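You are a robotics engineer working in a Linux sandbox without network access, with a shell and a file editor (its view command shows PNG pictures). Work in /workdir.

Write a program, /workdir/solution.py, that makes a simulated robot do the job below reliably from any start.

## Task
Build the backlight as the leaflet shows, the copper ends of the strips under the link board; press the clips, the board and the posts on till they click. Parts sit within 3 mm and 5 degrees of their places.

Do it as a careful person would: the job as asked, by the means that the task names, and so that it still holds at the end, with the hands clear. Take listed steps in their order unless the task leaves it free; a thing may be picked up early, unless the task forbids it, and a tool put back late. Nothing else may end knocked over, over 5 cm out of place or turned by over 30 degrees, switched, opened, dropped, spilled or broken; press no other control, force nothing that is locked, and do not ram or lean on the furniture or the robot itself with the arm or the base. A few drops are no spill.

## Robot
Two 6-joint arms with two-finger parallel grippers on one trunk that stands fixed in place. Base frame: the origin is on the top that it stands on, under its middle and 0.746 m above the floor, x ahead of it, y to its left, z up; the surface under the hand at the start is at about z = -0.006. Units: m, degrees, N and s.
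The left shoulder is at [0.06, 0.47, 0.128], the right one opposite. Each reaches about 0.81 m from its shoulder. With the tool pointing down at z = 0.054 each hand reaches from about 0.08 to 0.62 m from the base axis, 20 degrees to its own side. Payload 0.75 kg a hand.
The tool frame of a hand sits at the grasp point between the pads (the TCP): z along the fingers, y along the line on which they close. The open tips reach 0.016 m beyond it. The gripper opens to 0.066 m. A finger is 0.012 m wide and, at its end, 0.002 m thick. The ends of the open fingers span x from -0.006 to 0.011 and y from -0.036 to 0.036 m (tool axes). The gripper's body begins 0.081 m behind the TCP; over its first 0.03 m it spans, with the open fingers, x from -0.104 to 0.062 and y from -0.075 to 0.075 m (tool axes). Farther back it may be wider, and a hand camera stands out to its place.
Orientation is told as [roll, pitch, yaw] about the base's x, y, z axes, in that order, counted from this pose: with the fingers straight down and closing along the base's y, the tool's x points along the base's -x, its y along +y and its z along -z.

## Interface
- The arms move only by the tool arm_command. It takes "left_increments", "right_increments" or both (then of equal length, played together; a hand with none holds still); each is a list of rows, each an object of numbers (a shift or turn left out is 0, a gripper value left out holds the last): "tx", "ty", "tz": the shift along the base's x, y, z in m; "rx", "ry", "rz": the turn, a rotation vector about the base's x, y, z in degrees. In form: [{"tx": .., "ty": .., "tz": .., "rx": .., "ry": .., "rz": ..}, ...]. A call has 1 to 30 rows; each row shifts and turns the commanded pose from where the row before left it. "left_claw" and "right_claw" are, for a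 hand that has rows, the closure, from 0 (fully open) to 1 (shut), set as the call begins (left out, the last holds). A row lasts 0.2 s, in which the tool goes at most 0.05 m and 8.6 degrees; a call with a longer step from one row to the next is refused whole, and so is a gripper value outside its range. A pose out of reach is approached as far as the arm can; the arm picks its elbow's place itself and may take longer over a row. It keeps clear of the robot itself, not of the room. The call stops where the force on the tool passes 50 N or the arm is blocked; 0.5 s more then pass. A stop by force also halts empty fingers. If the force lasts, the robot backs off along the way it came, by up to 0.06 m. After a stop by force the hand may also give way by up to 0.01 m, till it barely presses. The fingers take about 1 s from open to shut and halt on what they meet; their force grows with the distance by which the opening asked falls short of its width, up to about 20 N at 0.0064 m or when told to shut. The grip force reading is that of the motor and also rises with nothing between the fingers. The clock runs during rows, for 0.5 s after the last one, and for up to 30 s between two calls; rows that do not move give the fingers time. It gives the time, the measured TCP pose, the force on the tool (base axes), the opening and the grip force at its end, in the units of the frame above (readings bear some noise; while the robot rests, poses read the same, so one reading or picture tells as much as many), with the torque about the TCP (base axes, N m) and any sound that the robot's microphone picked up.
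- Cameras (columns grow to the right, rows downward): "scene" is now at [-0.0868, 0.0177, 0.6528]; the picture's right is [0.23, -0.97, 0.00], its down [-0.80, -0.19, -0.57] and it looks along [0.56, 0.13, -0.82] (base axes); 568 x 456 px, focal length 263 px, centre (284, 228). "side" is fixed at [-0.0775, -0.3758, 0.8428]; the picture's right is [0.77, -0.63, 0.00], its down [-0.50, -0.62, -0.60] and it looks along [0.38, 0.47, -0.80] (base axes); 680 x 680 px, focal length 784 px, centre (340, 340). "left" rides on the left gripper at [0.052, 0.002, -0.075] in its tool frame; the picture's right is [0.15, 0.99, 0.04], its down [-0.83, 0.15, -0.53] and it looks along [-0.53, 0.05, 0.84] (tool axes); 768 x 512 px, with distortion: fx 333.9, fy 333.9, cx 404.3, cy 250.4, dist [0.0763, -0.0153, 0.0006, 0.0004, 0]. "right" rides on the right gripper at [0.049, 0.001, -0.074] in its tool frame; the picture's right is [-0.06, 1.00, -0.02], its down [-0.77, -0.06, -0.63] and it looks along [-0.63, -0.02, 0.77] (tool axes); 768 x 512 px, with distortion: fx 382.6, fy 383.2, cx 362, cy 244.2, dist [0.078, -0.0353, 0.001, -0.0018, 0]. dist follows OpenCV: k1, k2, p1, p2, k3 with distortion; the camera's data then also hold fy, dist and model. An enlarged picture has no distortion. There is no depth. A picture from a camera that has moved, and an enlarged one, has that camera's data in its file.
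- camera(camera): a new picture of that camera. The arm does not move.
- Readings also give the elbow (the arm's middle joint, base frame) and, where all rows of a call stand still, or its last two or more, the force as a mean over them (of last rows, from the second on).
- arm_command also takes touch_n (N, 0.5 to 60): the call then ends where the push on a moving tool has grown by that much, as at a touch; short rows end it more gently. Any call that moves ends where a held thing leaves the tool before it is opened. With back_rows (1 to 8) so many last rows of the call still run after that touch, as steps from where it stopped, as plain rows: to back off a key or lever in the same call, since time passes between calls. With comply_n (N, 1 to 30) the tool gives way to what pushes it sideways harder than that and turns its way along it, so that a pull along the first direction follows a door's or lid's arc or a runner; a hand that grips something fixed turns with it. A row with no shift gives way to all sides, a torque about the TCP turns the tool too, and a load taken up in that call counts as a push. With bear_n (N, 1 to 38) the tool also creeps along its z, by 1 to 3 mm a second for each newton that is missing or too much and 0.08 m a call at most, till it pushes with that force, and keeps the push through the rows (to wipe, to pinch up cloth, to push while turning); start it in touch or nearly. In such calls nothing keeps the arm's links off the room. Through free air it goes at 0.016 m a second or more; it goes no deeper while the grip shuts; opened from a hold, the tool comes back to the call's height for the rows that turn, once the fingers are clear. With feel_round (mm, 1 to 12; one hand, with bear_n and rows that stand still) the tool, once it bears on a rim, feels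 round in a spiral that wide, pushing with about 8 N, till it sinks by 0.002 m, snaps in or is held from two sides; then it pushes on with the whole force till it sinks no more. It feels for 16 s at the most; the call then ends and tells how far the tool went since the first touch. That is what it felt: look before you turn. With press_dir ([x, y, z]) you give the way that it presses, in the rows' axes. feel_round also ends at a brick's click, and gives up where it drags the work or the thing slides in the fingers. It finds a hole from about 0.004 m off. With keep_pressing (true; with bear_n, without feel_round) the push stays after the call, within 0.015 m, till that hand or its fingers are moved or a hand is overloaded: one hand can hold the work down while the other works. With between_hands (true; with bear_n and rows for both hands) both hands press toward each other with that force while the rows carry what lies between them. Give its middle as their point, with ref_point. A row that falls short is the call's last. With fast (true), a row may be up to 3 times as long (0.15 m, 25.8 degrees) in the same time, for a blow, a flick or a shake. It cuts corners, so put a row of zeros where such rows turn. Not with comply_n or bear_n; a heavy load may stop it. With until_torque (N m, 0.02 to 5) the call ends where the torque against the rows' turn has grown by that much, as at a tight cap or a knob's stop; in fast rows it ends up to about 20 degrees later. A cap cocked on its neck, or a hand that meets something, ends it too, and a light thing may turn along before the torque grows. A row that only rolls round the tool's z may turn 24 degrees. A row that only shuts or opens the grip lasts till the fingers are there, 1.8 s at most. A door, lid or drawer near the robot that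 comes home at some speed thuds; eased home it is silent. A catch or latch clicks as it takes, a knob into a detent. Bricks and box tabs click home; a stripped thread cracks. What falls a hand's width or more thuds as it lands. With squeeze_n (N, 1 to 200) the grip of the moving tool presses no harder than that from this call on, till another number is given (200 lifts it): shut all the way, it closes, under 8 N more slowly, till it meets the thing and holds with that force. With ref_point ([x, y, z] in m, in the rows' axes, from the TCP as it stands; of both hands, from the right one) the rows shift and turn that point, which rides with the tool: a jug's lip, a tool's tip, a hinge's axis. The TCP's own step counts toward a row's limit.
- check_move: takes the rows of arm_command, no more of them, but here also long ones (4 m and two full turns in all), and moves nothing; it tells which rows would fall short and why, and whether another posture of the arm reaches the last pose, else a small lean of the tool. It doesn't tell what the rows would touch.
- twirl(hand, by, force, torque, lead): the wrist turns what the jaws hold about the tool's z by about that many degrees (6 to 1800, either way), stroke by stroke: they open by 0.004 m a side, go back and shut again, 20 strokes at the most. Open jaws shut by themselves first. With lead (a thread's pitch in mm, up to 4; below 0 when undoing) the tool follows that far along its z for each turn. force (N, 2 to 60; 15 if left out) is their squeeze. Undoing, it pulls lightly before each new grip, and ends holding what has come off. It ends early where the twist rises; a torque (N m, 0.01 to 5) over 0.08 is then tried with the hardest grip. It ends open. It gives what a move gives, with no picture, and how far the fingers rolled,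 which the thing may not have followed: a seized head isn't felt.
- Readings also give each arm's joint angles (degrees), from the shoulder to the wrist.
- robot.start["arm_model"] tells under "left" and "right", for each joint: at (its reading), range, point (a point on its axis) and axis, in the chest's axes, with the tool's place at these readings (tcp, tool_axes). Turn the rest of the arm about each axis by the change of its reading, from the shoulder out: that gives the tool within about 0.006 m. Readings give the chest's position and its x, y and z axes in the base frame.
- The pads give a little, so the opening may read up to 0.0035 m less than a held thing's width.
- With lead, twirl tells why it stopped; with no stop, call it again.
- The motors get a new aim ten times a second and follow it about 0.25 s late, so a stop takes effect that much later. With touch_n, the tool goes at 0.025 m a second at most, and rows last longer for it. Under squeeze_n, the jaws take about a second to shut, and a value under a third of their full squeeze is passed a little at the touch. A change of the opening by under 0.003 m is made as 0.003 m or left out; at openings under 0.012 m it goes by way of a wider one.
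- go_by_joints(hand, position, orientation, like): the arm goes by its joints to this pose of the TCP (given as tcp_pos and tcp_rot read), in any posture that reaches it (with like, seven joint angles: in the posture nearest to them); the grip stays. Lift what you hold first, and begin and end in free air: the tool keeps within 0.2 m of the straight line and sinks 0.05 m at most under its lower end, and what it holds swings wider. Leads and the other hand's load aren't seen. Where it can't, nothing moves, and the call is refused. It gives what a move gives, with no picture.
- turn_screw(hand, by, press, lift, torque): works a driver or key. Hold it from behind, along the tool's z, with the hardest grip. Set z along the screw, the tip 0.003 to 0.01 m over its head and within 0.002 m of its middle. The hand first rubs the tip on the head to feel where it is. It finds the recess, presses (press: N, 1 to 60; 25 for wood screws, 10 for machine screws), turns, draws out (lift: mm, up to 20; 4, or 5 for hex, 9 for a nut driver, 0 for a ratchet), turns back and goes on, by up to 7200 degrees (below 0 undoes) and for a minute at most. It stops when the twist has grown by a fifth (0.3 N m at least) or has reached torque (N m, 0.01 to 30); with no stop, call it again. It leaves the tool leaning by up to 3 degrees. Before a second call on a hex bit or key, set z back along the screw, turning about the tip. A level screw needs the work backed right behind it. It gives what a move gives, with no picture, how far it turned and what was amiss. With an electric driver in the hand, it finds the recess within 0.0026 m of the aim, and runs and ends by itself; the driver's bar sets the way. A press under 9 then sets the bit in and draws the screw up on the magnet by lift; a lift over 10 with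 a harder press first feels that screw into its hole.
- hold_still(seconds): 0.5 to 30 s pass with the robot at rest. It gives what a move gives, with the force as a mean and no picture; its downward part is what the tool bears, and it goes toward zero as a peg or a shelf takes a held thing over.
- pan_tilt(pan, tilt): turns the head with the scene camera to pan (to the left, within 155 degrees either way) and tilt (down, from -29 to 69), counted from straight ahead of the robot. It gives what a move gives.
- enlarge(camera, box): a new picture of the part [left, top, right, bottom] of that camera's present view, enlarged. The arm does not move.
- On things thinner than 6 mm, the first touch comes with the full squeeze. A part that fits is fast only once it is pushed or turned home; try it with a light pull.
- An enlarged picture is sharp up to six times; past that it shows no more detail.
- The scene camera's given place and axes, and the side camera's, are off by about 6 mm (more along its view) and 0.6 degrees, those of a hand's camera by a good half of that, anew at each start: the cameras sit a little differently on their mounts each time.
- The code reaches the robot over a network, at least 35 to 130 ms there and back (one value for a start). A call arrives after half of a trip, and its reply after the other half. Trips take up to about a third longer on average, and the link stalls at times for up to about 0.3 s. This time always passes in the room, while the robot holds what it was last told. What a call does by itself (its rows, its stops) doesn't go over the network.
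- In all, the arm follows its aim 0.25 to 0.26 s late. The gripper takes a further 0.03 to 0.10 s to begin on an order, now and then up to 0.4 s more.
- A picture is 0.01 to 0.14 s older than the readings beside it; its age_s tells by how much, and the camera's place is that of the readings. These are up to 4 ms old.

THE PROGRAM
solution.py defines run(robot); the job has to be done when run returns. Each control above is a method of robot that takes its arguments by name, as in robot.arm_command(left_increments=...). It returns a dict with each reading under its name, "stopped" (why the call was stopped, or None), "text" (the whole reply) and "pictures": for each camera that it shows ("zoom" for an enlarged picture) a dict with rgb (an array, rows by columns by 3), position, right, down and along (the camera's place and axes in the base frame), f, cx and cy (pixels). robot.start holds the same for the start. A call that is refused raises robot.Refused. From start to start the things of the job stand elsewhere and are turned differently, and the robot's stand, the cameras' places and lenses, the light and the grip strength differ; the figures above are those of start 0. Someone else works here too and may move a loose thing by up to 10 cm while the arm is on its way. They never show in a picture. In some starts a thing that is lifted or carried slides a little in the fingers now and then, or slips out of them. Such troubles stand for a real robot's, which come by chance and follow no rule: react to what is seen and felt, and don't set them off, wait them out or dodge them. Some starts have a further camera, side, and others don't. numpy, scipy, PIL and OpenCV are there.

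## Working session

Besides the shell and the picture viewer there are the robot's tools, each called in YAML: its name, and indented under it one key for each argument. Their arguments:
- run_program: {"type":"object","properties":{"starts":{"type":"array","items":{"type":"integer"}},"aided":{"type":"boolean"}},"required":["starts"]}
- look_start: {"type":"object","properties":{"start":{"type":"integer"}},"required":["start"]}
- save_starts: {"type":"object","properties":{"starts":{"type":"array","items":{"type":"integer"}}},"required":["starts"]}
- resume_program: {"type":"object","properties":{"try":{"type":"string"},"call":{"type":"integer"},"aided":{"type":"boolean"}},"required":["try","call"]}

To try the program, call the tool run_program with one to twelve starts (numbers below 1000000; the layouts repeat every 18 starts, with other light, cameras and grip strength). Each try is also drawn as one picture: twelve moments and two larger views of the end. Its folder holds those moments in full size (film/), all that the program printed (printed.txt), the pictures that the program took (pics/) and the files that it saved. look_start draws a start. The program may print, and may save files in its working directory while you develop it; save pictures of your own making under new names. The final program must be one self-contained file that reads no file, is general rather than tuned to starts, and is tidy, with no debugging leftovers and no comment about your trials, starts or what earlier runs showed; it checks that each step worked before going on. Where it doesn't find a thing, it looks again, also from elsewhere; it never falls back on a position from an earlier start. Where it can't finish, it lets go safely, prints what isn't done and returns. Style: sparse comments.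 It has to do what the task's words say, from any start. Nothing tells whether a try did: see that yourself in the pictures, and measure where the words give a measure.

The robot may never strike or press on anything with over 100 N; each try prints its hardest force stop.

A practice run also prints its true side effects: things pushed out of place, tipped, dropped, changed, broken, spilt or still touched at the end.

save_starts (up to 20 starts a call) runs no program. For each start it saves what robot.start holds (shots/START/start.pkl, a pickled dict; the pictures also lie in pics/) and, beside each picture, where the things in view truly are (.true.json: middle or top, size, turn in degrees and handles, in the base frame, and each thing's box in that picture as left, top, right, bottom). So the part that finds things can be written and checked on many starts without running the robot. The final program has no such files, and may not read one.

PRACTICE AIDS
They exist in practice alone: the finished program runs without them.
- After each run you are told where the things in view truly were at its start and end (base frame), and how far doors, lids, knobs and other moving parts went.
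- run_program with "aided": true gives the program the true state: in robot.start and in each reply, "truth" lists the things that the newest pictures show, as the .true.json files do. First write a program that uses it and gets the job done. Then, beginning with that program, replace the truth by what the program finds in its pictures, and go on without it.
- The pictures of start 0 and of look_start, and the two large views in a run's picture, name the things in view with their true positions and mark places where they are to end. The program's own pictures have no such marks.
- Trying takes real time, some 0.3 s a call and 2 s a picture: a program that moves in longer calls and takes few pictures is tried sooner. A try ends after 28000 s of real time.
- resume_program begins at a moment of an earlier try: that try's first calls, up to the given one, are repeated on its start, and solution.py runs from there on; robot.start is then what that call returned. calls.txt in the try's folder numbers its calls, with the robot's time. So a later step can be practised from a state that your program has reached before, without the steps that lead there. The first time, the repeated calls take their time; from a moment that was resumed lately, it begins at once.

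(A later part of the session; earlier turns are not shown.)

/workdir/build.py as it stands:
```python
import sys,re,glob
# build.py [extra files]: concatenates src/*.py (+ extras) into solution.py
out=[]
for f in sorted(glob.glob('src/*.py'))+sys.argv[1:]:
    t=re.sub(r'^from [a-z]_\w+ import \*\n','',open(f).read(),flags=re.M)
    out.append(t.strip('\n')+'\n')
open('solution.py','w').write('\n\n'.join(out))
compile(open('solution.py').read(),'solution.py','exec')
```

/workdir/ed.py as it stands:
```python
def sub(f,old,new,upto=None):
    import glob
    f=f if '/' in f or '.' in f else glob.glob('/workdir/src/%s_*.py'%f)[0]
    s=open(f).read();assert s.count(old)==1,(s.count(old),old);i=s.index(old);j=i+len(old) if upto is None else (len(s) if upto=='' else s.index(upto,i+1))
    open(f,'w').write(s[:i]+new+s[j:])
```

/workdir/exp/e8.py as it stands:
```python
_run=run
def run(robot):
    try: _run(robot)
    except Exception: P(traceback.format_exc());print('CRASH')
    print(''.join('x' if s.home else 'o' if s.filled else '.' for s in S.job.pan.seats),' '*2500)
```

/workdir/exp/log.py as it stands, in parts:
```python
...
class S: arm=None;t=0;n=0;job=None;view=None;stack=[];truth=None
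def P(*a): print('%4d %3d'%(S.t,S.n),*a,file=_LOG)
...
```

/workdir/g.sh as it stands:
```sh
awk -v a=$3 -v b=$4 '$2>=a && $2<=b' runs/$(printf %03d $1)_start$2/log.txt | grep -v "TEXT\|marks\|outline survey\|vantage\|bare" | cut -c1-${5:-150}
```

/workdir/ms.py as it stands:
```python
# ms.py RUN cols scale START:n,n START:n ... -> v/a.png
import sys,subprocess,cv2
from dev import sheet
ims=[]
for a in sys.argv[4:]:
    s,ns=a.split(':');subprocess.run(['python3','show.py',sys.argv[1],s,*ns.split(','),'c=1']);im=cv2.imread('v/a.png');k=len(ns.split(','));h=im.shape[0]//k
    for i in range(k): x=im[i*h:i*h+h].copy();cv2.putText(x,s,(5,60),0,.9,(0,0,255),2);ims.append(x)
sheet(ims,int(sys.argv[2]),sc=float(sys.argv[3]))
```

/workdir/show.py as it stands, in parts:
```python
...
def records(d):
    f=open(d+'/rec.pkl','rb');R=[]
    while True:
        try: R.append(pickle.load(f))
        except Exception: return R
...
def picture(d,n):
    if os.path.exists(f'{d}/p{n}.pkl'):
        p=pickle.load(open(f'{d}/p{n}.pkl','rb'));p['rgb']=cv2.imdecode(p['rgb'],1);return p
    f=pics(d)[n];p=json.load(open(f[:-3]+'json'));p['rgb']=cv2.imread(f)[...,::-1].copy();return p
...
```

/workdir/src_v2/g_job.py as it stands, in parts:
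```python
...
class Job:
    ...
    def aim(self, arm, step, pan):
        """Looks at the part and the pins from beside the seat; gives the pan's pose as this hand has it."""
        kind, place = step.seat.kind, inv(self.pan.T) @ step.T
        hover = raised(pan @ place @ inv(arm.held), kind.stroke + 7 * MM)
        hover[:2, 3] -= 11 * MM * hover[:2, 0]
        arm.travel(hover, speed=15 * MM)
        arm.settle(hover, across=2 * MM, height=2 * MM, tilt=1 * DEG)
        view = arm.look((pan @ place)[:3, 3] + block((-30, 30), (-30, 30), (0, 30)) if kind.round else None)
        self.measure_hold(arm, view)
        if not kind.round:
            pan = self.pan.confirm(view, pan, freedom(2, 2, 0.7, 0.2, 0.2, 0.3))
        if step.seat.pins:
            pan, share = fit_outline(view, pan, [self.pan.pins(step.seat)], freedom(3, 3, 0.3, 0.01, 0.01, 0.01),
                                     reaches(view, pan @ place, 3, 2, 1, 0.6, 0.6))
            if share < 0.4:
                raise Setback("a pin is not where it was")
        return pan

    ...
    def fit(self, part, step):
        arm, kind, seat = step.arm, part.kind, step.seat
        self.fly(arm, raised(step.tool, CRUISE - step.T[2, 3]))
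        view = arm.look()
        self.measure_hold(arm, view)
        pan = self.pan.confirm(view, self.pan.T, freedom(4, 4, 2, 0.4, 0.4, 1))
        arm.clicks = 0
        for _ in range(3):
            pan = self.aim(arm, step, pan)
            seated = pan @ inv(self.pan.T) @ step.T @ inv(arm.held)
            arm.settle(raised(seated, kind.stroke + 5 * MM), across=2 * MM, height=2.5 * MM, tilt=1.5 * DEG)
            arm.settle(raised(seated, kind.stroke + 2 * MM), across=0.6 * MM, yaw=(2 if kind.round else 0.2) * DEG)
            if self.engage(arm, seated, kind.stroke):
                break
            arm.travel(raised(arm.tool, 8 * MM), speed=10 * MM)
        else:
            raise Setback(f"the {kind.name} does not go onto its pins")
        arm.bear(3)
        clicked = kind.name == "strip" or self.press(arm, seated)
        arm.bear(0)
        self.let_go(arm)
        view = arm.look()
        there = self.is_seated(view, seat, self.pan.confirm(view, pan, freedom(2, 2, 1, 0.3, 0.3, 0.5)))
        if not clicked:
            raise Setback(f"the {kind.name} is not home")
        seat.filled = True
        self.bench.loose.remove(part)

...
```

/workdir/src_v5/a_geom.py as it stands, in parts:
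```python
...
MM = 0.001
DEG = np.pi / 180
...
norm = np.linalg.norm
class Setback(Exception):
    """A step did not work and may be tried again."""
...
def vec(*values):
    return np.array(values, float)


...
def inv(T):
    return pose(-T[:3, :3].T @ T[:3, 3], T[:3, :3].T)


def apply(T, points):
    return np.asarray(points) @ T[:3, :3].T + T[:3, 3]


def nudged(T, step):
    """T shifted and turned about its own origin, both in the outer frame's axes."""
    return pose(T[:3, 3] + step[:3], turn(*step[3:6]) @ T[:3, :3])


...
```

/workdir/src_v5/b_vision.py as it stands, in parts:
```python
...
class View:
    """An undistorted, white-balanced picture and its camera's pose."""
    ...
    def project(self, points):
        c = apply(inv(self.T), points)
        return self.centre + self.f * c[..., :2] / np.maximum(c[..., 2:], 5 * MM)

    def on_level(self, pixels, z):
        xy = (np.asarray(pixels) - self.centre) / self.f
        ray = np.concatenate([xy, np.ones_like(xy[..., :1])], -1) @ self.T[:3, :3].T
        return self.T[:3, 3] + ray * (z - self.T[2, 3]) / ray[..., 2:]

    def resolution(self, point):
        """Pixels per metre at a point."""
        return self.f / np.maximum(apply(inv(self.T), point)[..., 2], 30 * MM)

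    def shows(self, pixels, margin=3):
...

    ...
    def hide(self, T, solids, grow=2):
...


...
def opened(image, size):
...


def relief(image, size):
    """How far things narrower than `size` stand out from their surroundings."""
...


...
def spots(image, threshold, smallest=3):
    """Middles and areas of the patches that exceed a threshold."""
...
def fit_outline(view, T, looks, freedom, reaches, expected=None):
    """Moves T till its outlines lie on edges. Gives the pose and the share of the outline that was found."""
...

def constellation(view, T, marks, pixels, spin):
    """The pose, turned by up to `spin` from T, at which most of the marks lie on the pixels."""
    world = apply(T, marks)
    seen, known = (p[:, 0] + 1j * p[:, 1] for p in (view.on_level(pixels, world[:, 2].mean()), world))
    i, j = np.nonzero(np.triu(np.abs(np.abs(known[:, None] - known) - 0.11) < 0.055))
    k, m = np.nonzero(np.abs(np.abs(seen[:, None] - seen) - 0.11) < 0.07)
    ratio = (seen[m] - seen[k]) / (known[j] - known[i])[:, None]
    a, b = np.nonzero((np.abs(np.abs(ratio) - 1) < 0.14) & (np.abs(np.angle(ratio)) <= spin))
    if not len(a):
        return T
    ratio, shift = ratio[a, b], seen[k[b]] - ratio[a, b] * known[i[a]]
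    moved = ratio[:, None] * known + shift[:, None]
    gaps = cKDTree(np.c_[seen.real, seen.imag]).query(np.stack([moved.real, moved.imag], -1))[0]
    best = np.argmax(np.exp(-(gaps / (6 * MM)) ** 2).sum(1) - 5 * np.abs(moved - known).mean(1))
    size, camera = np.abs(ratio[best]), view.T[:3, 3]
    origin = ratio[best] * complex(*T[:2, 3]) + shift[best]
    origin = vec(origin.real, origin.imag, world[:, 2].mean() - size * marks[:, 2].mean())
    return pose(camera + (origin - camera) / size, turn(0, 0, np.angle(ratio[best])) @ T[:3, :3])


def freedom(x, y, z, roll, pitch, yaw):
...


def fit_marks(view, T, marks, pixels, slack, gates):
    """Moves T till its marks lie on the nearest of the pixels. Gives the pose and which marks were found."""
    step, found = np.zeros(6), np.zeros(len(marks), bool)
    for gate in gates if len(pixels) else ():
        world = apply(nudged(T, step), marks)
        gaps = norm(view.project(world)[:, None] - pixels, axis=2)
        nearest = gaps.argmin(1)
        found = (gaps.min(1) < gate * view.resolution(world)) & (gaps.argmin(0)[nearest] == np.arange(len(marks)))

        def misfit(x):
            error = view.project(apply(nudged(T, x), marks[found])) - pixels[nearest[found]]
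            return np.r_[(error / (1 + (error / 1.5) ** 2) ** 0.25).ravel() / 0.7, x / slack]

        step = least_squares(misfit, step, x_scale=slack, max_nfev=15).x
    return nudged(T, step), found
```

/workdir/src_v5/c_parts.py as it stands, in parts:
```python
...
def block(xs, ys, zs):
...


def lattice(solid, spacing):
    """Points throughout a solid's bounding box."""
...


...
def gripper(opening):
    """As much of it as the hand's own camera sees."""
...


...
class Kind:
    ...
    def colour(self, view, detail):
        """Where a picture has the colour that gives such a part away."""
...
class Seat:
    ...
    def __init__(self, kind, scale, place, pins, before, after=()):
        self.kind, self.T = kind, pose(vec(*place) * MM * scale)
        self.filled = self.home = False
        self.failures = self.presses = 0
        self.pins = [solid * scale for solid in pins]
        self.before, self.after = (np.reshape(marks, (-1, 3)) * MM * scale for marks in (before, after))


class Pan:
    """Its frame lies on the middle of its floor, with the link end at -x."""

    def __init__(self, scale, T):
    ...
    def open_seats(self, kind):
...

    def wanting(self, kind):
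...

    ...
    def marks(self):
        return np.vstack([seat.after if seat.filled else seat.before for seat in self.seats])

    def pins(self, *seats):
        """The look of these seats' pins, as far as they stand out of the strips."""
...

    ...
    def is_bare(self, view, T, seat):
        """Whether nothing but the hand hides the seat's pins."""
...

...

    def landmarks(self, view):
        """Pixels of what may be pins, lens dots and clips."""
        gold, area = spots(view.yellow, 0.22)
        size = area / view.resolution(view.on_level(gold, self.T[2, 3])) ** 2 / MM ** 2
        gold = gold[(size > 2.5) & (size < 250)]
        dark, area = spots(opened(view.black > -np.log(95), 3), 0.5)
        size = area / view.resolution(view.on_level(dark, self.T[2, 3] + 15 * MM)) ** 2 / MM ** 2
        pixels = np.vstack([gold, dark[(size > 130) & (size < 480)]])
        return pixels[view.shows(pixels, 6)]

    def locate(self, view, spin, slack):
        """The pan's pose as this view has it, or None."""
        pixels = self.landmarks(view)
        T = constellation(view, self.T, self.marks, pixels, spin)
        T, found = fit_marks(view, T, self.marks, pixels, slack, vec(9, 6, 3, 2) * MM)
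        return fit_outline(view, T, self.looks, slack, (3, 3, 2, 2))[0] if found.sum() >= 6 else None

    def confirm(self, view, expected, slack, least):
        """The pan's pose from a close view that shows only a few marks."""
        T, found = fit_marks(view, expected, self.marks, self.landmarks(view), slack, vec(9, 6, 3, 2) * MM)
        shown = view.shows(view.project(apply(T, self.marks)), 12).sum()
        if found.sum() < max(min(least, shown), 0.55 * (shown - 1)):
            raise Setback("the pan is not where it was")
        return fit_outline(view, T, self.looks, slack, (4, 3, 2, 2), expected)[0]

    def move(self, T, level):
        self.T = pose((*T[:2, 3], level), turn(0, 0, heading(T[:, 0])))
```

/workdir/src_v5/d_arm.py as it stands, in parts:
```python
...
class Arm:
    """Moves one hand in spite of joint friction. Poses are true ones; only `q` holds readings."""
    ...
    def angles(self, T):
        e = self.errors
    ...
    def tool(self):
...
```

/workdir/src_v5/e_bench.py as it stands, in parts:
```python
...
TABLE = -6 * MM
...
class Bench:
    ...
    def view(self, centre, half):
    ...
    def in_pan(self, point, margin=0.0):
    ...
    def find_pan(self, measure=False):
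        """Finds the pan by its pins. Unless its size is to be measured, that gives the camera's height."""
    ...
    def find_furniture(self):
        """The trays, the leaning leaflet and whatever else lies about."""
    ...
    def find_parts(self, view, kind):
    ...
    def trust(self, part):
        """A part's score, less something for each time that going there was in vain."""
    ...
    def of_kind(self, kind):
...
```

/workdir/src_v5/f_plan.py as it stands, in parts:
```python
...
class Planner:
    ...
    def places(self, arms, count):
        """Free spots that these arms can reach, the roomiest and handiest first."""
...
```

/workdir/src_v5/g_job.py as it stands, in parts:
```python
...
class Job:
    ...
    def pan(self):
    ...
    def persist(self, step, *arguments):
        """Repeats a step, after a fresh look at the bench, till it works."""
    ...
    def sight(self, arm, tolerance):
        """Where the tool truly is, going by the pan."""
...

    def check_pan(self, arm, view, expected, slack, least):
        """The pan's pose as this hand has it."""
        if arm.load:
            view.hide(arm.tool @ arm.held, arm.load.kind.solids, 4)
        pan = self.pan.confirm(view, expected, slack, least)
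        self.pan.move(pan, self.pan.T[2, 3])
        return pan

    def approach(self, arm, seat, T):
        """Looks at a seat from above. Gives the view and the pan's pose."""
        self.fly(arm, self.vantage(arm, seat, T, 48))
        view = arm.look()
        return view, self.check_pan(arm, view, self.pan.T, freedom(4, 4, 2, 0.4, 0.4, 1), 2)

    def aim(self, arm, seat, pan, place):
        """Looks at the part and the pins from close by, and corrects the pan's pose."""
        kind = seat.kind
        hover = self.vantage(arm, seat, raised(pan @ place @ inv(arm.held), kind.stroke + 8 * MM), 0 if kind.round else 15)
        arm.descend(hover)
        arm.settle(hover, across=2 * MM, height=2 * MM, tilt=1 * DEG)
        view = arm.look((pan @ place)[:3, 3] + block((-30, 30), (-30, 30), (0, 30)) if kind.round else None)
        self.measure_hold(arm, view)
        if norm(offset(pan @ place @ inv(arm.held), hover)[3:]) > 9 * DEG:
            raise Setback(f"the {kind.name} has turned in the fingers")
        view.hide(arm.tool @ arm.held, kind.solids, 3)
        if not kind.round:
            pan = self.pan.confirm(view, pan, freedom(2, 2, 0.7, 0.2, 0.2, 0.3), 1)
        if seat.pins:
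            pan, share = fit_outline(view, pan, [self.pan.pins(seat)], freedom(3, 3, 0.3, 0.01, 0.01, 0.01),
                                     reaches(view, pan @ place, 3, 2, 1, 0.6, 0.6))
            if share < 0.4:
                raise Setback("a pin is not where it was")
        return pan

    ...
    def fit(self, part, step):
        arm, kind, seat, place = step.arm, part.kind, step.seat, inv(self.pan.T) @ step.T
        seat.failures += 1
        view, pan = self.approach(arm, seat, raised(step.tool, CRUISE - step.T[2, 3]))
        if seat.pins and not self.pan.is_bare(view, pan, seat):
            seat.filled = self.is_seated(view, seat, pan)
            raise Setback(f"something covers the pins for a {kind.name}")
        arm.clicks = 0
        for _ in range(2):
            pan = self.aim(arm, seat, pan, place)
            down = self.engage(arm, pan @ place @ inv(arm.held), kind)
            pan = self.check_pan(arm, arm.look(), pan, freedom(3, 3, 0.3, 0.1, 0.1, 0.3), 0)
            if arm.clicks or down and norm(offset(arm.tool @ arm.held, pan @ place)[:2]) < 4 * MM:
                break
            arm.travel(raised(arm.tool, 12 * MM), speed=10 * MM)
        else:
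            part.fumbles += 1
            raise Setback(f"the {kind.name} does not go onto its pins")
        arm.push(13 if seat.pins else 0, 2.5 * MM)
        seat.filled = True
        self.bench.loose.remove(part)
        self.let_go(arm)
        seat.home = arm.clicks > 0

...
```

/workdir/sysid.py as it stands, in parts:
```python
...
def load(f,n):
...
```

View /workdir/v/a.png

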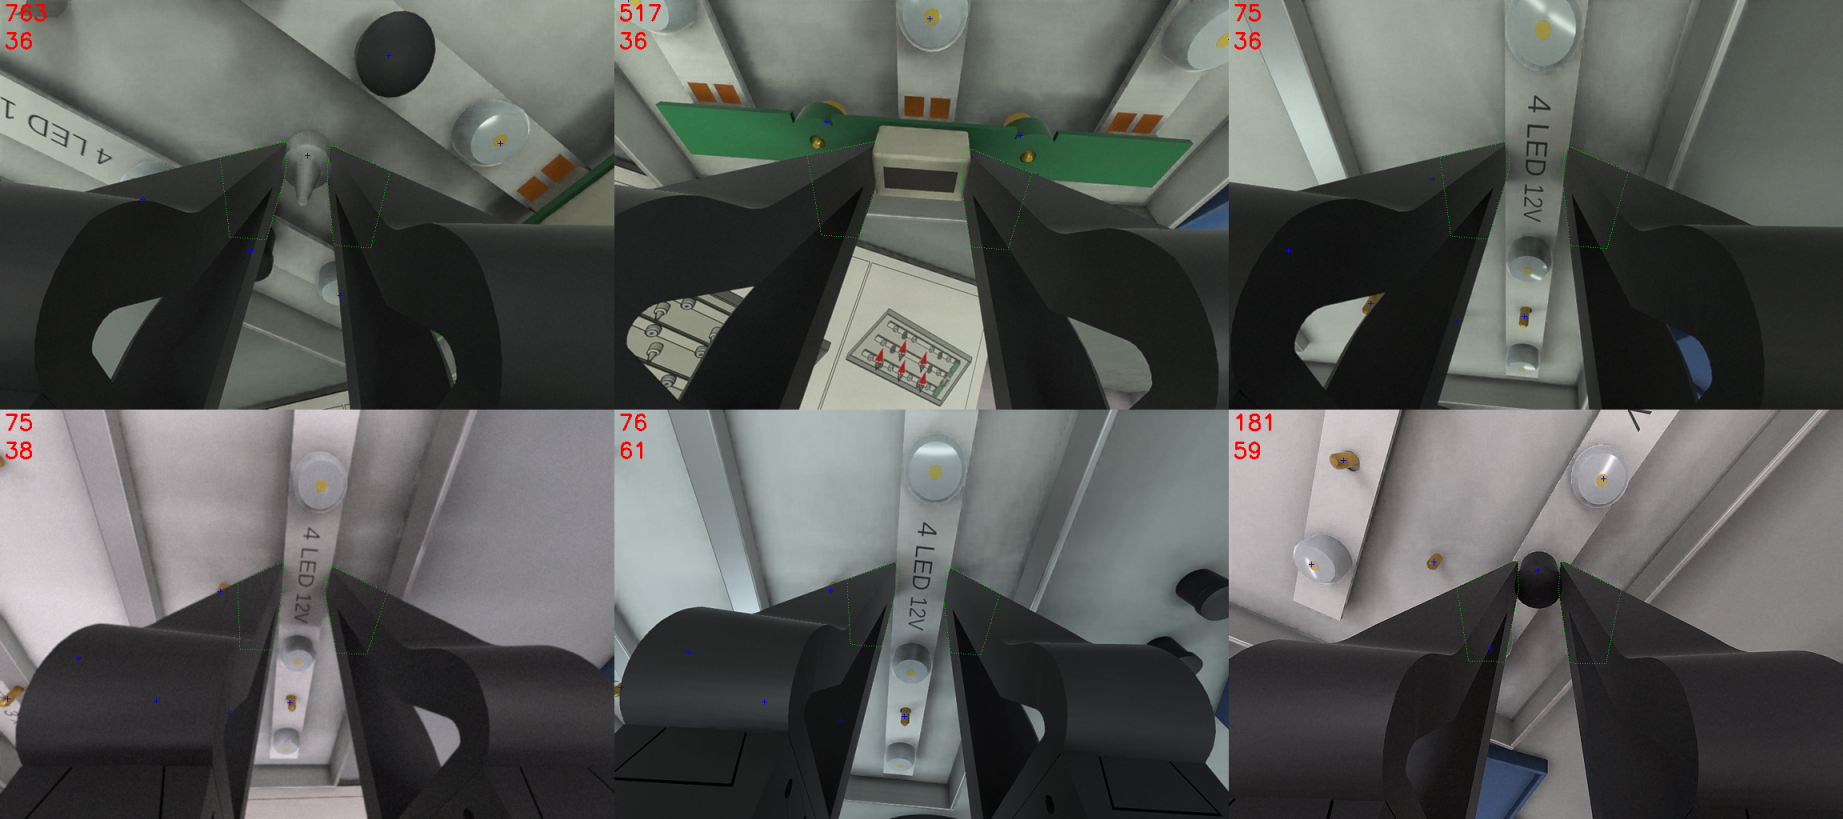

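```bash
cd /workdir && cat > /tmp/p.py <<'EOF'
from ed import sub
sub('b','''def constellation(view, T, marks, pixels, spin):
    """The pose, turned by up to `spin` from T, at which most of the marks lie on the pixels."""
''','''def constellation(view, T, marks, pixels, alike, spin):
    """The pose, turned by up to `spin` from T, at which most of the marks lie on pixels that are like them."""
''')
sub('b','''    a, b = np.nonzero((np.abs(np.abs(ratio) - 1) < 0.14) & (np.abs(np.angle(ratio)) <= spin))
''','''    a, b = np.nonzero((np.abs(np.abs(ratio) - 1) < 0.14) & (np.abs(np.angle(ratio)) <= spin) & alike[i][:, k] & alike[j][:, m])
''')
sub('b','''    gaps = cKDTree(np.c_[seen.real, seen.imag]).query(np.stack([moved.real, moved.imag], -1))[0]
    best = np.argmax(np.exp(-(gaps / (6 * MM)) ** 2).sum(1) - 5 * np.abs(moved - known).mean(1))
''','''    gaps = np.array([np.abs(places[:, None] - seen[row]).min(1, initial=1.0) for places, row in zip(moved.T, alike)])
    best = np.argmax(np.exp(-(gaps / (6 * MM)) ** 2).sum(0) - 5 * np.abs(moved - known).mean(1))
''')
sub('b','''def fit_marks(view, T, marks, pixels, slack, gates):
    """Moves T till its marks lie on the nearest of the pixels. Gives the pose and which marks were found."""
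    step, found = np.zeros(6), np.zeros(len(marks), bool)
    for gate in gates if len(pixels) else ():
        world = apply(nudged(T, step), marks)
        gaps = norm(view.project(world)[:, None] - pixels, axis=2)
''','''def fit_marks(view, T, marks, pixels, alike, slack):
    """Moves T till its marks lie on the nearest pixels that are like them. Gives the pose and which marks were found."""
    step, found = np.zeros(6), np.zeros(len(marks), bool)
    for gate in vec(9, 6, 3, 2) * MM if len(pixels) else ():
        world = apply(nudged(T, step), marks)
        gaps = np.where(alike, norm(view.project(world)[:, None] - pixels, axis=2), np.inf)
''')
sub('c','''    def landmarks(self, view):''','''    def landmarks(self, view):
        """The marks, the pixels of golden and of black spots, and which of these have each mark's colour."""
        def sized(pixels, area, least, most):
            size = area / view.resolution(view.on_level(pixels, self.T[2, 3] + 12 * MM)) ** 2 / MM ** 2
            return pixels[(size > least) & (size < most) & view.shows(pixels, 6)]

        gold = sized(*spots(relief(view.yellow, 91), 0.14), 2.5, 250)
        black = np.vstack([sized(*spots(opened(view.black > -np.log(level), 3), 0.5), 130, 480) for level in (70, 95, 120)])
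        clips = [seat.filled and seat.kind.name == "clip" for seat in self.seats for _ in seat.marks]
        return self.marks, np.vstack([gold, black]), np.equal.outer(clips, np.arange(len(gold) + len(black)) >= len(gold))

    def locate(self, view, spin, slack):
        """The pan's pose as this view has it, or None."""
        landmarks = self.landmarks(view)
        T, found = fit_marks(view, constellation(view, self.T, *landmarks, spin), *landmarks, slack)
        T, share = fit_outline(view, T, self.looks, slack, (3, 3, 2, 2))
        return T if found.sum() >= 6 and share > 0.7 else None

    def confirm(self, view, expected, slack):
        """The pan's pose from a close view that shows only a few marks."""
        T, _ = fit_marks(view, expected, *self.landmarks(view), slack)
        T, share = fit_outline(view, T, self.looks, slack, (6, 4, 3, 2, 2), expected)
        if share < 0.5 and view.shows(view.project(apply(T, self.marks)), 12).sum() > 1:
            raise Setback("the pan is not where it was")
        return T

''',upto='    def move(')
sub('c','''        return np.vstack([seat.after if seat.filled else seat.before for seat in self.seats])
''','''        return np.vstack([seat.marks for seat in self.seats])
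''')
sub('c','''* MM * scale for marks in (before, after))
''','''* MM * scale for marks in (before, after))

    @property
    def marks(self):
        return self.after if self.filled else self.before
''')
sub('g','def check_pan(self, arm, view, expected, slack, least):','def check_pan(self, arm, view, expected, slack):')
sub('g','self.pan.confirm(view, expected, slack, least)','self.pan.confirm(view, expected, slack)')
sub('g','freedom(4, 4, 2, 0.4, 0.4, 1), 2)','freedom(4, 4, 2, 0.4, 0.4, 1))')
sub('g','freedom(2, 2, 0.7, 0.2, 0.2, 0.3), 1)','freedom(2, 2, 0.7, 0.2, 0.2, 0.3))')
sub('g','freedom(3, 3, 0.3, 0.1, 0.1, 0.3), 0)','freedom(3, 3, 0.3, 0.1, 0.1, 0.3))')
EOF
python3 -c "exec(open('/tmp/p.py').read())"; cat ed.py; grep -n "def move" -B4 src/c_parts.py
cat > t20.py <<'EOF'
# replays find_pan and sight views: marks found / share, and seats that look bare
from show import *
import c_parts
o=[]
fm,fo=c_parts.fit_marks,c_parts.fit_outline
def m(*a): r=fm(*a);o.append('%d(%d)'%(r[1].sum(),len(a[3])));return r
def f(*a): r=fo(*a);o[-1]+='/%d'%(r[1]*100) if r[1]<.95 else '';return r
c_parts.fit_marks,c_parts.fit_outline=m,f
for d in sorted(glob.glob(f'runs/{int(sys.argv[1]):03d}_start*')):
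    R=records(d);o.clear();last=-9
    for r in R:
        if sys.argv[2]=='scene' and r['what']=='scene' and 'survey' in r['where']:
            if r['n']>last+1:
                v=View(picture(d,r['n']),r['cam']);P=Pan(r['scale'],r['pan'])
                for a,b in zip(P.seats,r['filled']): a.filled=b
                T=P.locate(v,60*DEG,freedom(20,20,40,.3,.3,4))
                if T is not None: o[-1]+=''.join('%s%d'%('b' if s.filled else 'c',i) for i,s in enumerate(P.seats) if s.pins and P.is_bare(v,T,s)==s.filled)
            last=r['n']
        if sys.argv[2]=='sight' and r['what']=='look' and 'sight' in r['where']:
            v=View(picture(d,r['n']),r['cam']);v.hide(r['tool'],gripper(r['w']),2);Pan(r['scale'],r['pan']).locate(v,12*DEG,freedom(20,20,20,4,4,4))
    print(d.split('start')[1],*o)
EOF
python3 t20.py 14 scene & python3 t20.py 13 scene >/tmp/o2; wait; cat /tmp/o2;  python3 t20.py 14 sight
```

```text
def sub(f,old,new,upto=None):
    import glob
    f=f if '/' in f or '.' in f else glob.glob('/workdir/src/%s_*.py'%f)[0]
    s=open(f).read();assert s.count(old)==1,(s.count(old),old);i=s.index(old);j=i+len(old) if upto is None else (len(s) if upto=='' else s.index(upto,i+1))
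    open(f,'w').write(s[:i]+new+s[j:])
219-        if share < 0.5 and view.shows(view.project(apply(T, self.marks)), 12).sum() > 1:
220-            raise Setback("the pan is not where it was")
221-        return T
222-
223:    def move(self, T, level):
36 13(29) 25(37) 23(42) 22(45)
38 13(20) 19(30) 19(27) 16(24)
40 13(32) 24(36) 24(40) 22(34)
42 13(26) 17(31) 18(34) 16(35) 13(34)
45 13(26) 23(45) 22(48) 22(42) 24(42) 21(47) 17(42) 19(45) 19(44) 19(44) 15(39) 16(39) 18(39) 17(37) 16(37)
47 13(30) 23(41) 23(42) 23(45)
48 13(25) 15(34) 18(41) 14(35)
50 13(28) 24(33) 24(40) 22(34)
51 13(26) 13(32)/91 16(40) 11(33)/93
53 13(24) 18(30) 19(38) 14(36)
59 13(24) 14(30) 13(33) 11(31) 9(34)
61 13(29) 24(41) 23(39) 22(45) 18(39)
30 13(25) 12(33)/92b3 13(31) 13(31) 12(35)/93b4 13(31) 13(32) 13(33) 13(32) 14(34)/93 9(33) 7(26) 7(29) 7(27) 7(28) 7(29) 7(28) 7(30)
31 13(28)
32 13(29) 17(29)
33 13(27) 18(37) 15(36)c13 16(35)c13 15(31)c13 16(36)c13 17(35)c13 15(33) 16(35) 13(30)
34 13(26)
35 13(33) 10(39)
37 13(29) 22(44)
39 13(28)
41 13(27) 18(32) 20(38) 20(40)/93b5 17(32) 12(33) 13(35) 14(33)
43 13(30) 13(28) 13(26) 13(28) 13(27) 13(25)
44 13(26) 13(24) 13(22) 13(22) 13(22) 13(22) 13(22) 14(22) 13(22) 19(33) 16(33)
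46 13(25) 9(34)
36 10(22) 6(12) 6(8) 10(27) 7(15) 13(14) 9(27) 10(22) 10(17) 11(26) 9(21) 8(21) 12(19) 9(28) 6(13)
38 11(17)/92 7(11) 7(7) 10(16) 9(11) 13(14) 10(18)/91 11(22)/87 9(13)/91 10(15) 9(11) 9(17) 13(21) 10(23) 7(15)
40 9(13) 6(10) 6(7) 10(14) 8(11) 11(12) 9(21) 10(27) 8(12) 11(24) 9(14)/93 9(19) 12(26) 9(23) 4(9)
42 11(19)/83 8(17) 9(12) 12(18)/89 11(17) 9(14)/92 13(26)/79 10(20)/87 10(16)/89 13(32) 11(16) 7(13)/94 11(21) 11(28) 7(13)
45 11(20) 7(14) 6(7) 11(22) 9(15) 9(11) 10(25) 10(24) 9(19) 9(24) 10(18) 6(12) 9(22) 9(21) 3(6)
47 11(22) 10(19) 10(17) 12(20) 11(18) 9(28) 11(44) 10(21) 10(20) 12(26) 11(28) 10(14) 10(28) 10(31) 9(17)
48 12(20) 10(18) 7(8) 11(21) 11(15) 8(13) 11(24) 11(20) 11(18) 10(18) 8(20) 10(15) 10(21) 10(20) 7(8)
50 9(19) 7(9) 7(7) 9(17) 9(14) 11(20) 9(21) 10(22) 9(10) 12(26) 8(19)/94 11(20)/94 11(21)/94 9(23) 10(16)/94
51 11(21) 10(15) 10(10) 11(18) 10(16) 9(19) 12(23) 11(23) 12(22) 12(23)/94 11(24) 7(14) 10(16)/91 10(20) 5(9)
53 13(22) 7(14) 7(7) 11(17) 10(13) 10(19) 12(26) 9(19) 10(15) 13(34)/90 11(26)/89 9(18) 12(24)/83 10(25) 10(17)
59 11(20) 8(11) 7(7) 11(21) 10(16) 10(12) 12(30) 10(19) 11(15) 11(21) 10(11) 10(11) 10(18) 10(23) 9(9)
61 10(21) 6(7) 6(8) 10(29) 10(19) 12(22) 10(26) 11(18) 9(13) 10(27) 10(14) 9(15) 10(21) 11(22) 7(14)
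```

```bash
cd /workdir && cat > /tmp/p.py <<'EOF'
from ed import sub
sub('c','found.sum() >= 6 and share > 0.7','found.sum() >= 5 and share > 0.6')
sub('e','''        camera, floor = view.T[:3, 3], TABLE + self.pan.floor
''','''        for seat in self.pan.seats:
            if seat.pins and not seat.presses and self.pan.is_bare(view, T, seat, unseen=False):
                seat.home = False
        camera, floor = view.T[:3, 3], TABLE + self.pan.floor
''')
sub('e','''        """Finds the pan by its pins. Unless its size is to be measured, that gives the camera's height."""
''','''        """Finds the pan and checks its seats. Unless its size is to be measured, it gives the camera's height."""
''')
sub('c','''    def is_bare(self, view, T, seat):
        """Whether nothing but the hand hides the seat's pins."""
''','''    def is_bare(self, view, T, seat, unseen=True):
        """Whether the seat's pins show, as far as they are in sight."""
''')
sub('c','''        return not inside.any() or (view.yellow[inside] > 0.15).mean() > 0.45
''','''        return (view.yellow[inside] > 0.15).mean() > 0.45 if inside.any() else unseen
''')
sub('g','''        for kind in self.pan.kinds:
            self.persist(self.take_stock)
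            while self.pan.wanting(kind):
                self.persist(self.add, kind)
''','''        self.persist(self.take_stock)
        while kind := next(filter(self.pan.wanting, self.pan.kinds), None):
            self.persist(self.add, kind)
            if not self.pan.wanting(kind):
                self.persist(self.take_stock)
''')
EOF
python3 -c "exec(open('/tmp/p.py').read())"; python3 --version; sh g.sh 14 42 825 850 170 | grep -v "settled\|sink\|bear\|outline"; echo; sh g.sh 14 61 745 776; echo;  sh g.sh 14 59 797 809
```

```text
Python 3.13.15
1407 825 FITTED secure
1419 842 SETBACK no hand can bring a post to its seat ['add', 'choose']
1423 848 SURVEY scale 0.920 [304.8 100.3] p1(464,-230)51
1423 848 STEP post 1 take right [462.6 -231.1] pitch -22 q [32.0 31.0 95.0 -13.0 31.0 28.0] 

1241 745    outline check_pan x 0.91 [0.1 -0.4 0.1][-0.1 -0.0 0.0]
1243 746    bear 3 [0.2 0.3 1.4][0.7 0.3 -0.1] F [0.7 -0.5 9.1] w13.7
1244 747    bear 8 [0.0 0.2 0.5][0.7 0.1 -0.4] F [0.3 -1.3 11.3] w13.7
1246 748    bear 0 [0.0 0.2 0.6][0.7 -0.1 -0.5] F [-0.7 1.1 0.0] w13.7
1248 750 FITTED post True True
1248 750 STEP post 1 take right [262.2 -248.0] pitch 32 q [26.0 15.0 127.0 49.0 44.0 62.0] 
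1265 754    search post 0.87 [0.1 -0.3 0.0][-0.0 0.0 7.0]
1265 754    outline inspect post 0.95 [-0.5 0.4 0.2][-0.3 -0.1 0.4]
1265 754    outline inspect post 0.94 [-0.1 -2.4 0.5][3.2 -0.2 -5.6]
1265 754    outline inspect post 0.36 [-0.2 0.4 -0.1][0.1 -0.2 -0.0]
1265 754    outline inspect post 0.95 [-0.0 -0.0 0.1][-0.1 -0.2 -0.0]
1267 755    settled 0 [0.5 -0.7 0.0][0.2 0.2 0.1]
1270 757    settled 2 [0.3 0.7 0.3][0.2 -0.0 -0.0]
1278 760    settled 1 [0.2 0.7 -0.5][0.1 -0.2 -0.2]
1280 761    settled 1 [0.5 0.1 -0.7][0.4 -1.3 -0.0]
1281 762    settled 1 [-0.4 -0.3 -0.8][0.1 -0.7 -0.0]
1290 766    settled 2 [-0.9 0.1 0.4][0.1 -0.0 0.1]
1292 767    settled 1 [-0.7 -0.7 -0.2][-0.3 -0.1 0.5]
1293 768    settled 1 [1.0 2.9 3.8][0.4 0.3 -0.4]
1295 769 SETBACK the fingers did not get the post ['add', 'take']
1300 775 SURVEY scale 1.059 [308.0 89.2] p1(265,-232)86
1300 775 STEP post 1 take right [267.1 -239.6] pitch 22 q [33.0 14.0 122.0 32.0 41.0 83.0] 

1322 801    search post 0.59 [4.5 -0.7 0.0][0.0 0.0 7.0]
1322 801    outline inspect post 0.48 [-1.0 0.2 0.7][1.1 -0.3 1.4]
1322 801    outline inspect post 0.52 [-0.5 0.4 0.7][-1.0 1.0 -1.0]
1322 801    outline inspect post 0.51 [-1.8 0.0 2.0][-2.1 1.3 -2.3]
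1322 801    outline inspect post 0.53 [-0.5 0.0 1.0][-0.3 1.4 -0.8]
1322 801    search post 0.62 [-0.7 2.2 0.0][0.0 0.0 45.0]
1322 801    outline inspect post 0.52 [-1.3 0.0 2.1][-0.7 1.9 -0.8]
1322 801    outline inspect post 0.53 [-1.5 0.5 2.4][-0.5 1.0 -0.5]
1322 801    outline inspect post 0.34 [-2.0 0.2 2.1][-0.7 1.9 -1.3]
1322 801    outline inspect post 0.57 [-0.5 0.4 -0.4][-0.5 3.3 1.1]
1322 801    outline inspect post 0.54 [-2.4 0.3 2.5][1.1 4.8 3.4]
1322 801 SETBACK the post is not where it was seen ['add', 'take']
1330 808 SURVEY scale 0.971 [271.0 57.7] p1(87,-97)84
1330 808 STEP post 1 take left [93.7 -93.3] pitch 22 q [-80.0 54.0 55.0 -26.0 64.0 -103.0] 
```

```bash
cd /workdir && sh g.sh 14 42 826 842 170 | cut -c1-100 | head -20; grep SURVEY runs/014_start42/log.txt | cut -c1-200|tail -2; python3 ms.py 14 3 0.8 42:842,845 61:754,772 59:801,812
```

```text
1412 829    outline inspect post 0.50 [-0.9 -1.1 -0.6][3.2 -0.7 -7.1]
1412 829    outline inspect post 0.19 [-0.3 -0.6 -0.5][2.0 -0.2 -3.5]
1412 829    outline inspect post 0.34 [0.5 -0.1 0.0][-1.3 0.5 -0.2]
1412 829    outline inspect post 0.47 [0.3 -0.6 -0.5][0.1 -0.2 -0.8]
1412 829    outline inspect post 0.40 [0.2 -0.2 -0.3][-1.7 0.8 -1.3]
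1412 829    outline inspect post 0.48 [0.4 -1.7 0.6][0.8 -0.1 -2.0]
1412 829    outline inspect post 0.44 [0.3 -0.2 -0.5][0.2 -0.4 0.8]
1412 829    outline inspect post 0.51 [-0.5 0.6 -0.2][0.9 -0.6 -0.1]
1412 829    outline inspect post 0.52 [-0.2 -0.1 -0.1][0.1 -0.0 -0.4]
1412 830    outline inspect post 0.49 [-1.2 -0.3 -1.5][2.2 0.4 -10.0]
1412 830    outline inspect post 0.45 [0.7 0.1 0.0][-3.2 1.3 -1.9]
1412 830    outline inspect post 0.37 [0.1 0.8 -0.1][-2.1 0.4 2.1]
1412 830    outline inspect post 0.49 [0.3 -0.7 -0.4][-0.4 0.1 -0.7]
1412 830    outline inspect post 0.50 [0.5 -0.7 -0.5][-0.3 1.4 -3.2]
1412 830    outline inspect post 0.36 [1.3 -0.5 0.7][-1.4 0.1 3.2]
1412 830    outline inspect post 0.48 [0.4 -0.9 -0.1][-2.7 1.5 -2.8]
1412 830    outline inspect post 0.48 [0.4 -0.4 0.2][-2.2 -0.1 2.3]
1412 830    outline inspect post 0.51 [0.4 -1.0 -0.5][-0.1 0.5 -0.6]
1412 831    outline inspect post 0.40 [-0.4 0.5 -0.0][-0.9 0.3 0.7]
1412 831    outline inspect post 0.38 [-0.7 1.4 -0.6][-4.1 2.0 1.7]
 904 554 SURVEY scale 0.920 [304.9 100.3] p1(321,-169)85 p1(345,-303)82 p1(334,-218)82 p0(355,-191)77
1423 848 SURVEY scale 0.920 [304.8 100.3] p1(464,-230)51
```

View /workdir/v/a.png

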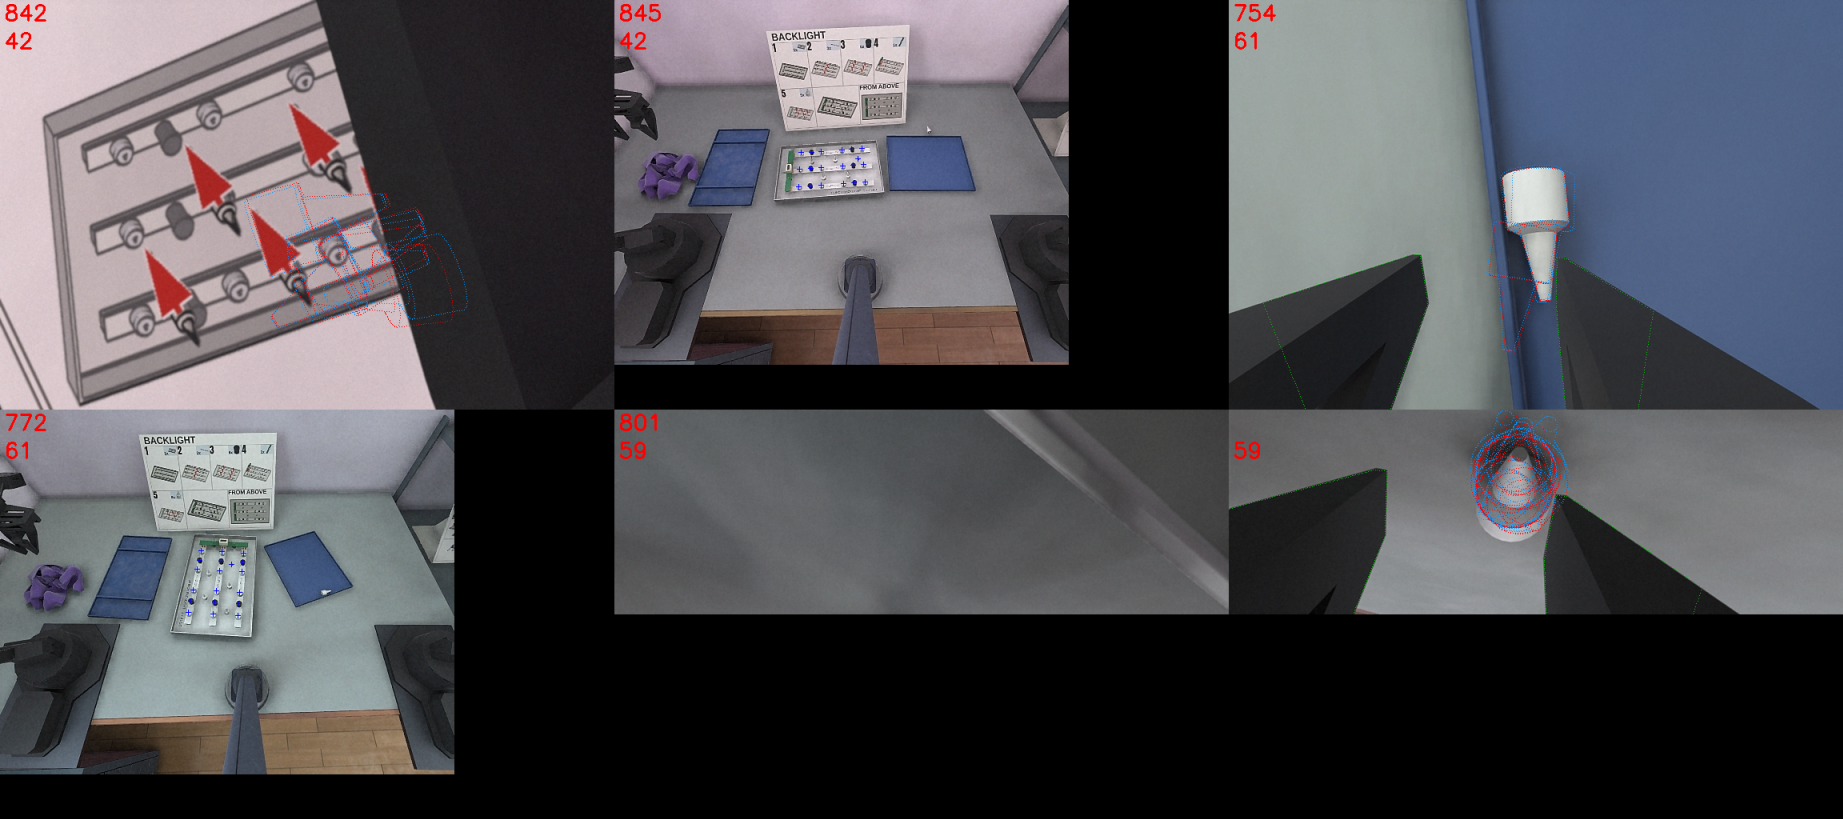

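```bash
cd /workdir && cat > /tmp/p.py <<'EOF'
from ed import sub
sub('e','''        """Hides what is held, and what is fitted and could pass for a part of this kind."""
        known = [(arm.tool @ arm.held, arm.load.kind.solids) for arm in self.arms if arm.load]
''','''        """Hides the leaflet, what is held, and what is fitted and could pass for a part of this kind."""
        view.hide(np.eye(4), self.stands + self.leaflet, 4)
        known = [(arm.tool @ arm.held, arm.load.kind.solids) for arm in self.arms if arm.load]
''')
sub('e','''    def survey(self):''','''    def scan(self, centre, half, kinds):
        view = self.view(centre, half)
        return [part for kind in kinds for part in self.find_parts(view, kind)
                if part.score > 0.68 or kind.name != "post" or not self.in_pan(part.middle, 10 * MM)]

    def sift(self, seen):
        """Keeps the likeliest of the parts seen, as many as there are open seats."""
        self.loose = [arm.load for arm in self.arms if arm.load]
        for part in sorted(seen, key=lambda part: part.kind.round - self.trust(part)):
            taken = any(norm(apply(other.T, other.kind.corners) - part.middle, axis=1).min() < 6 * MM
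                        or norm(other.middle - part.middle) < 10 * MM for other in self.loose)
            if self.lacks(part.kind) and not taken and self.trust(part) > (0.45 if part.kind.round else 0.25):
                self.loose.append(part)

    def survey(self):
        """Looks for everything anew; the hands must be at home. What lies loose in the pan has moved with it."""
        held, before = [arm.load for arm in self.arms], self.pan.T
        seen = [part for part in self.loose if self.in_pan(part.middle) and part not in held]
        self.find_pan()
        self.find_furniture()
        for part in seen:
            part.T = self.pan.T @ inv(before) @ part.T
        strip, clip, board, post = self.pan.kinds
        for y in (-0.235, 0.07, 0.4):
            seen += self.scan(vec(0.32, y, 0), (0.25, 0.235), filter(self.pan.open_seats, (strip, board, clip, post)))
        self.sift(seen)
        kinds = [kind for kind in (clip, post) if self.lacks(kind, 0.55)]
        for centre in lattice(block((150, 500), (-420, 500), [0]), 185) if kinds else ():
            seen += self.scan(centre, (0.105, 0.11), kinds)
        self.sift(seen)

    def lacks(self, kind, trust=-np.inf):
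        return sum(self.trust(part) > trust for part in self.of_kind(kind)) < len(self.pan.open_seats(kind))

''',upto='    def of_kind(')
EOF
python3 -c "exec(open('/tmp/p.py').read())"
cat > exp/drop.py <<'EOF'
import random
_follow=Arm.follow
S.drops=None
def _f(self,angles,**o):
    if S.drops is None:
        S.rng=random.Random(int(self.robot.start['pictures']['scene']['rgb'].astype(int).sum()));S.drops=dict(strip=1,clip=2,board=1,post=2)
    if self.load and 'fly' in S.stack and 'take_stock' not in S.stack and len(angles)>6 and S.drops[self.load.kind.name] and S.rng.random()<dict(strip=.3,clip=.25,board=.5,post=.2)[self.load.kind.name]:
        S.drops[self.load.kind.name]-=1;k=S.rng.randrange(3,len(angles));_follow(self,angles[:k]+[angles[k-1]]*2)
        _follow(self,[self.q]*2,**{self.name+'_claw':float(1-(self.width+.008)/.066)});_follow(self,[self.q]*2,**{self.name+'_claw':1.})
        self.lead=angles[k-1]-self.q
        raise Setback('DROPPED %s at %s'%(self.load.kind.name,self.tool[:3,3]/MM))
    _follow(self,angles,**o)
Arm.follow=_f
EOF
python3 build.py exp/log.py exp/e8.py exp/drop.py
```

```text
(no output)
```

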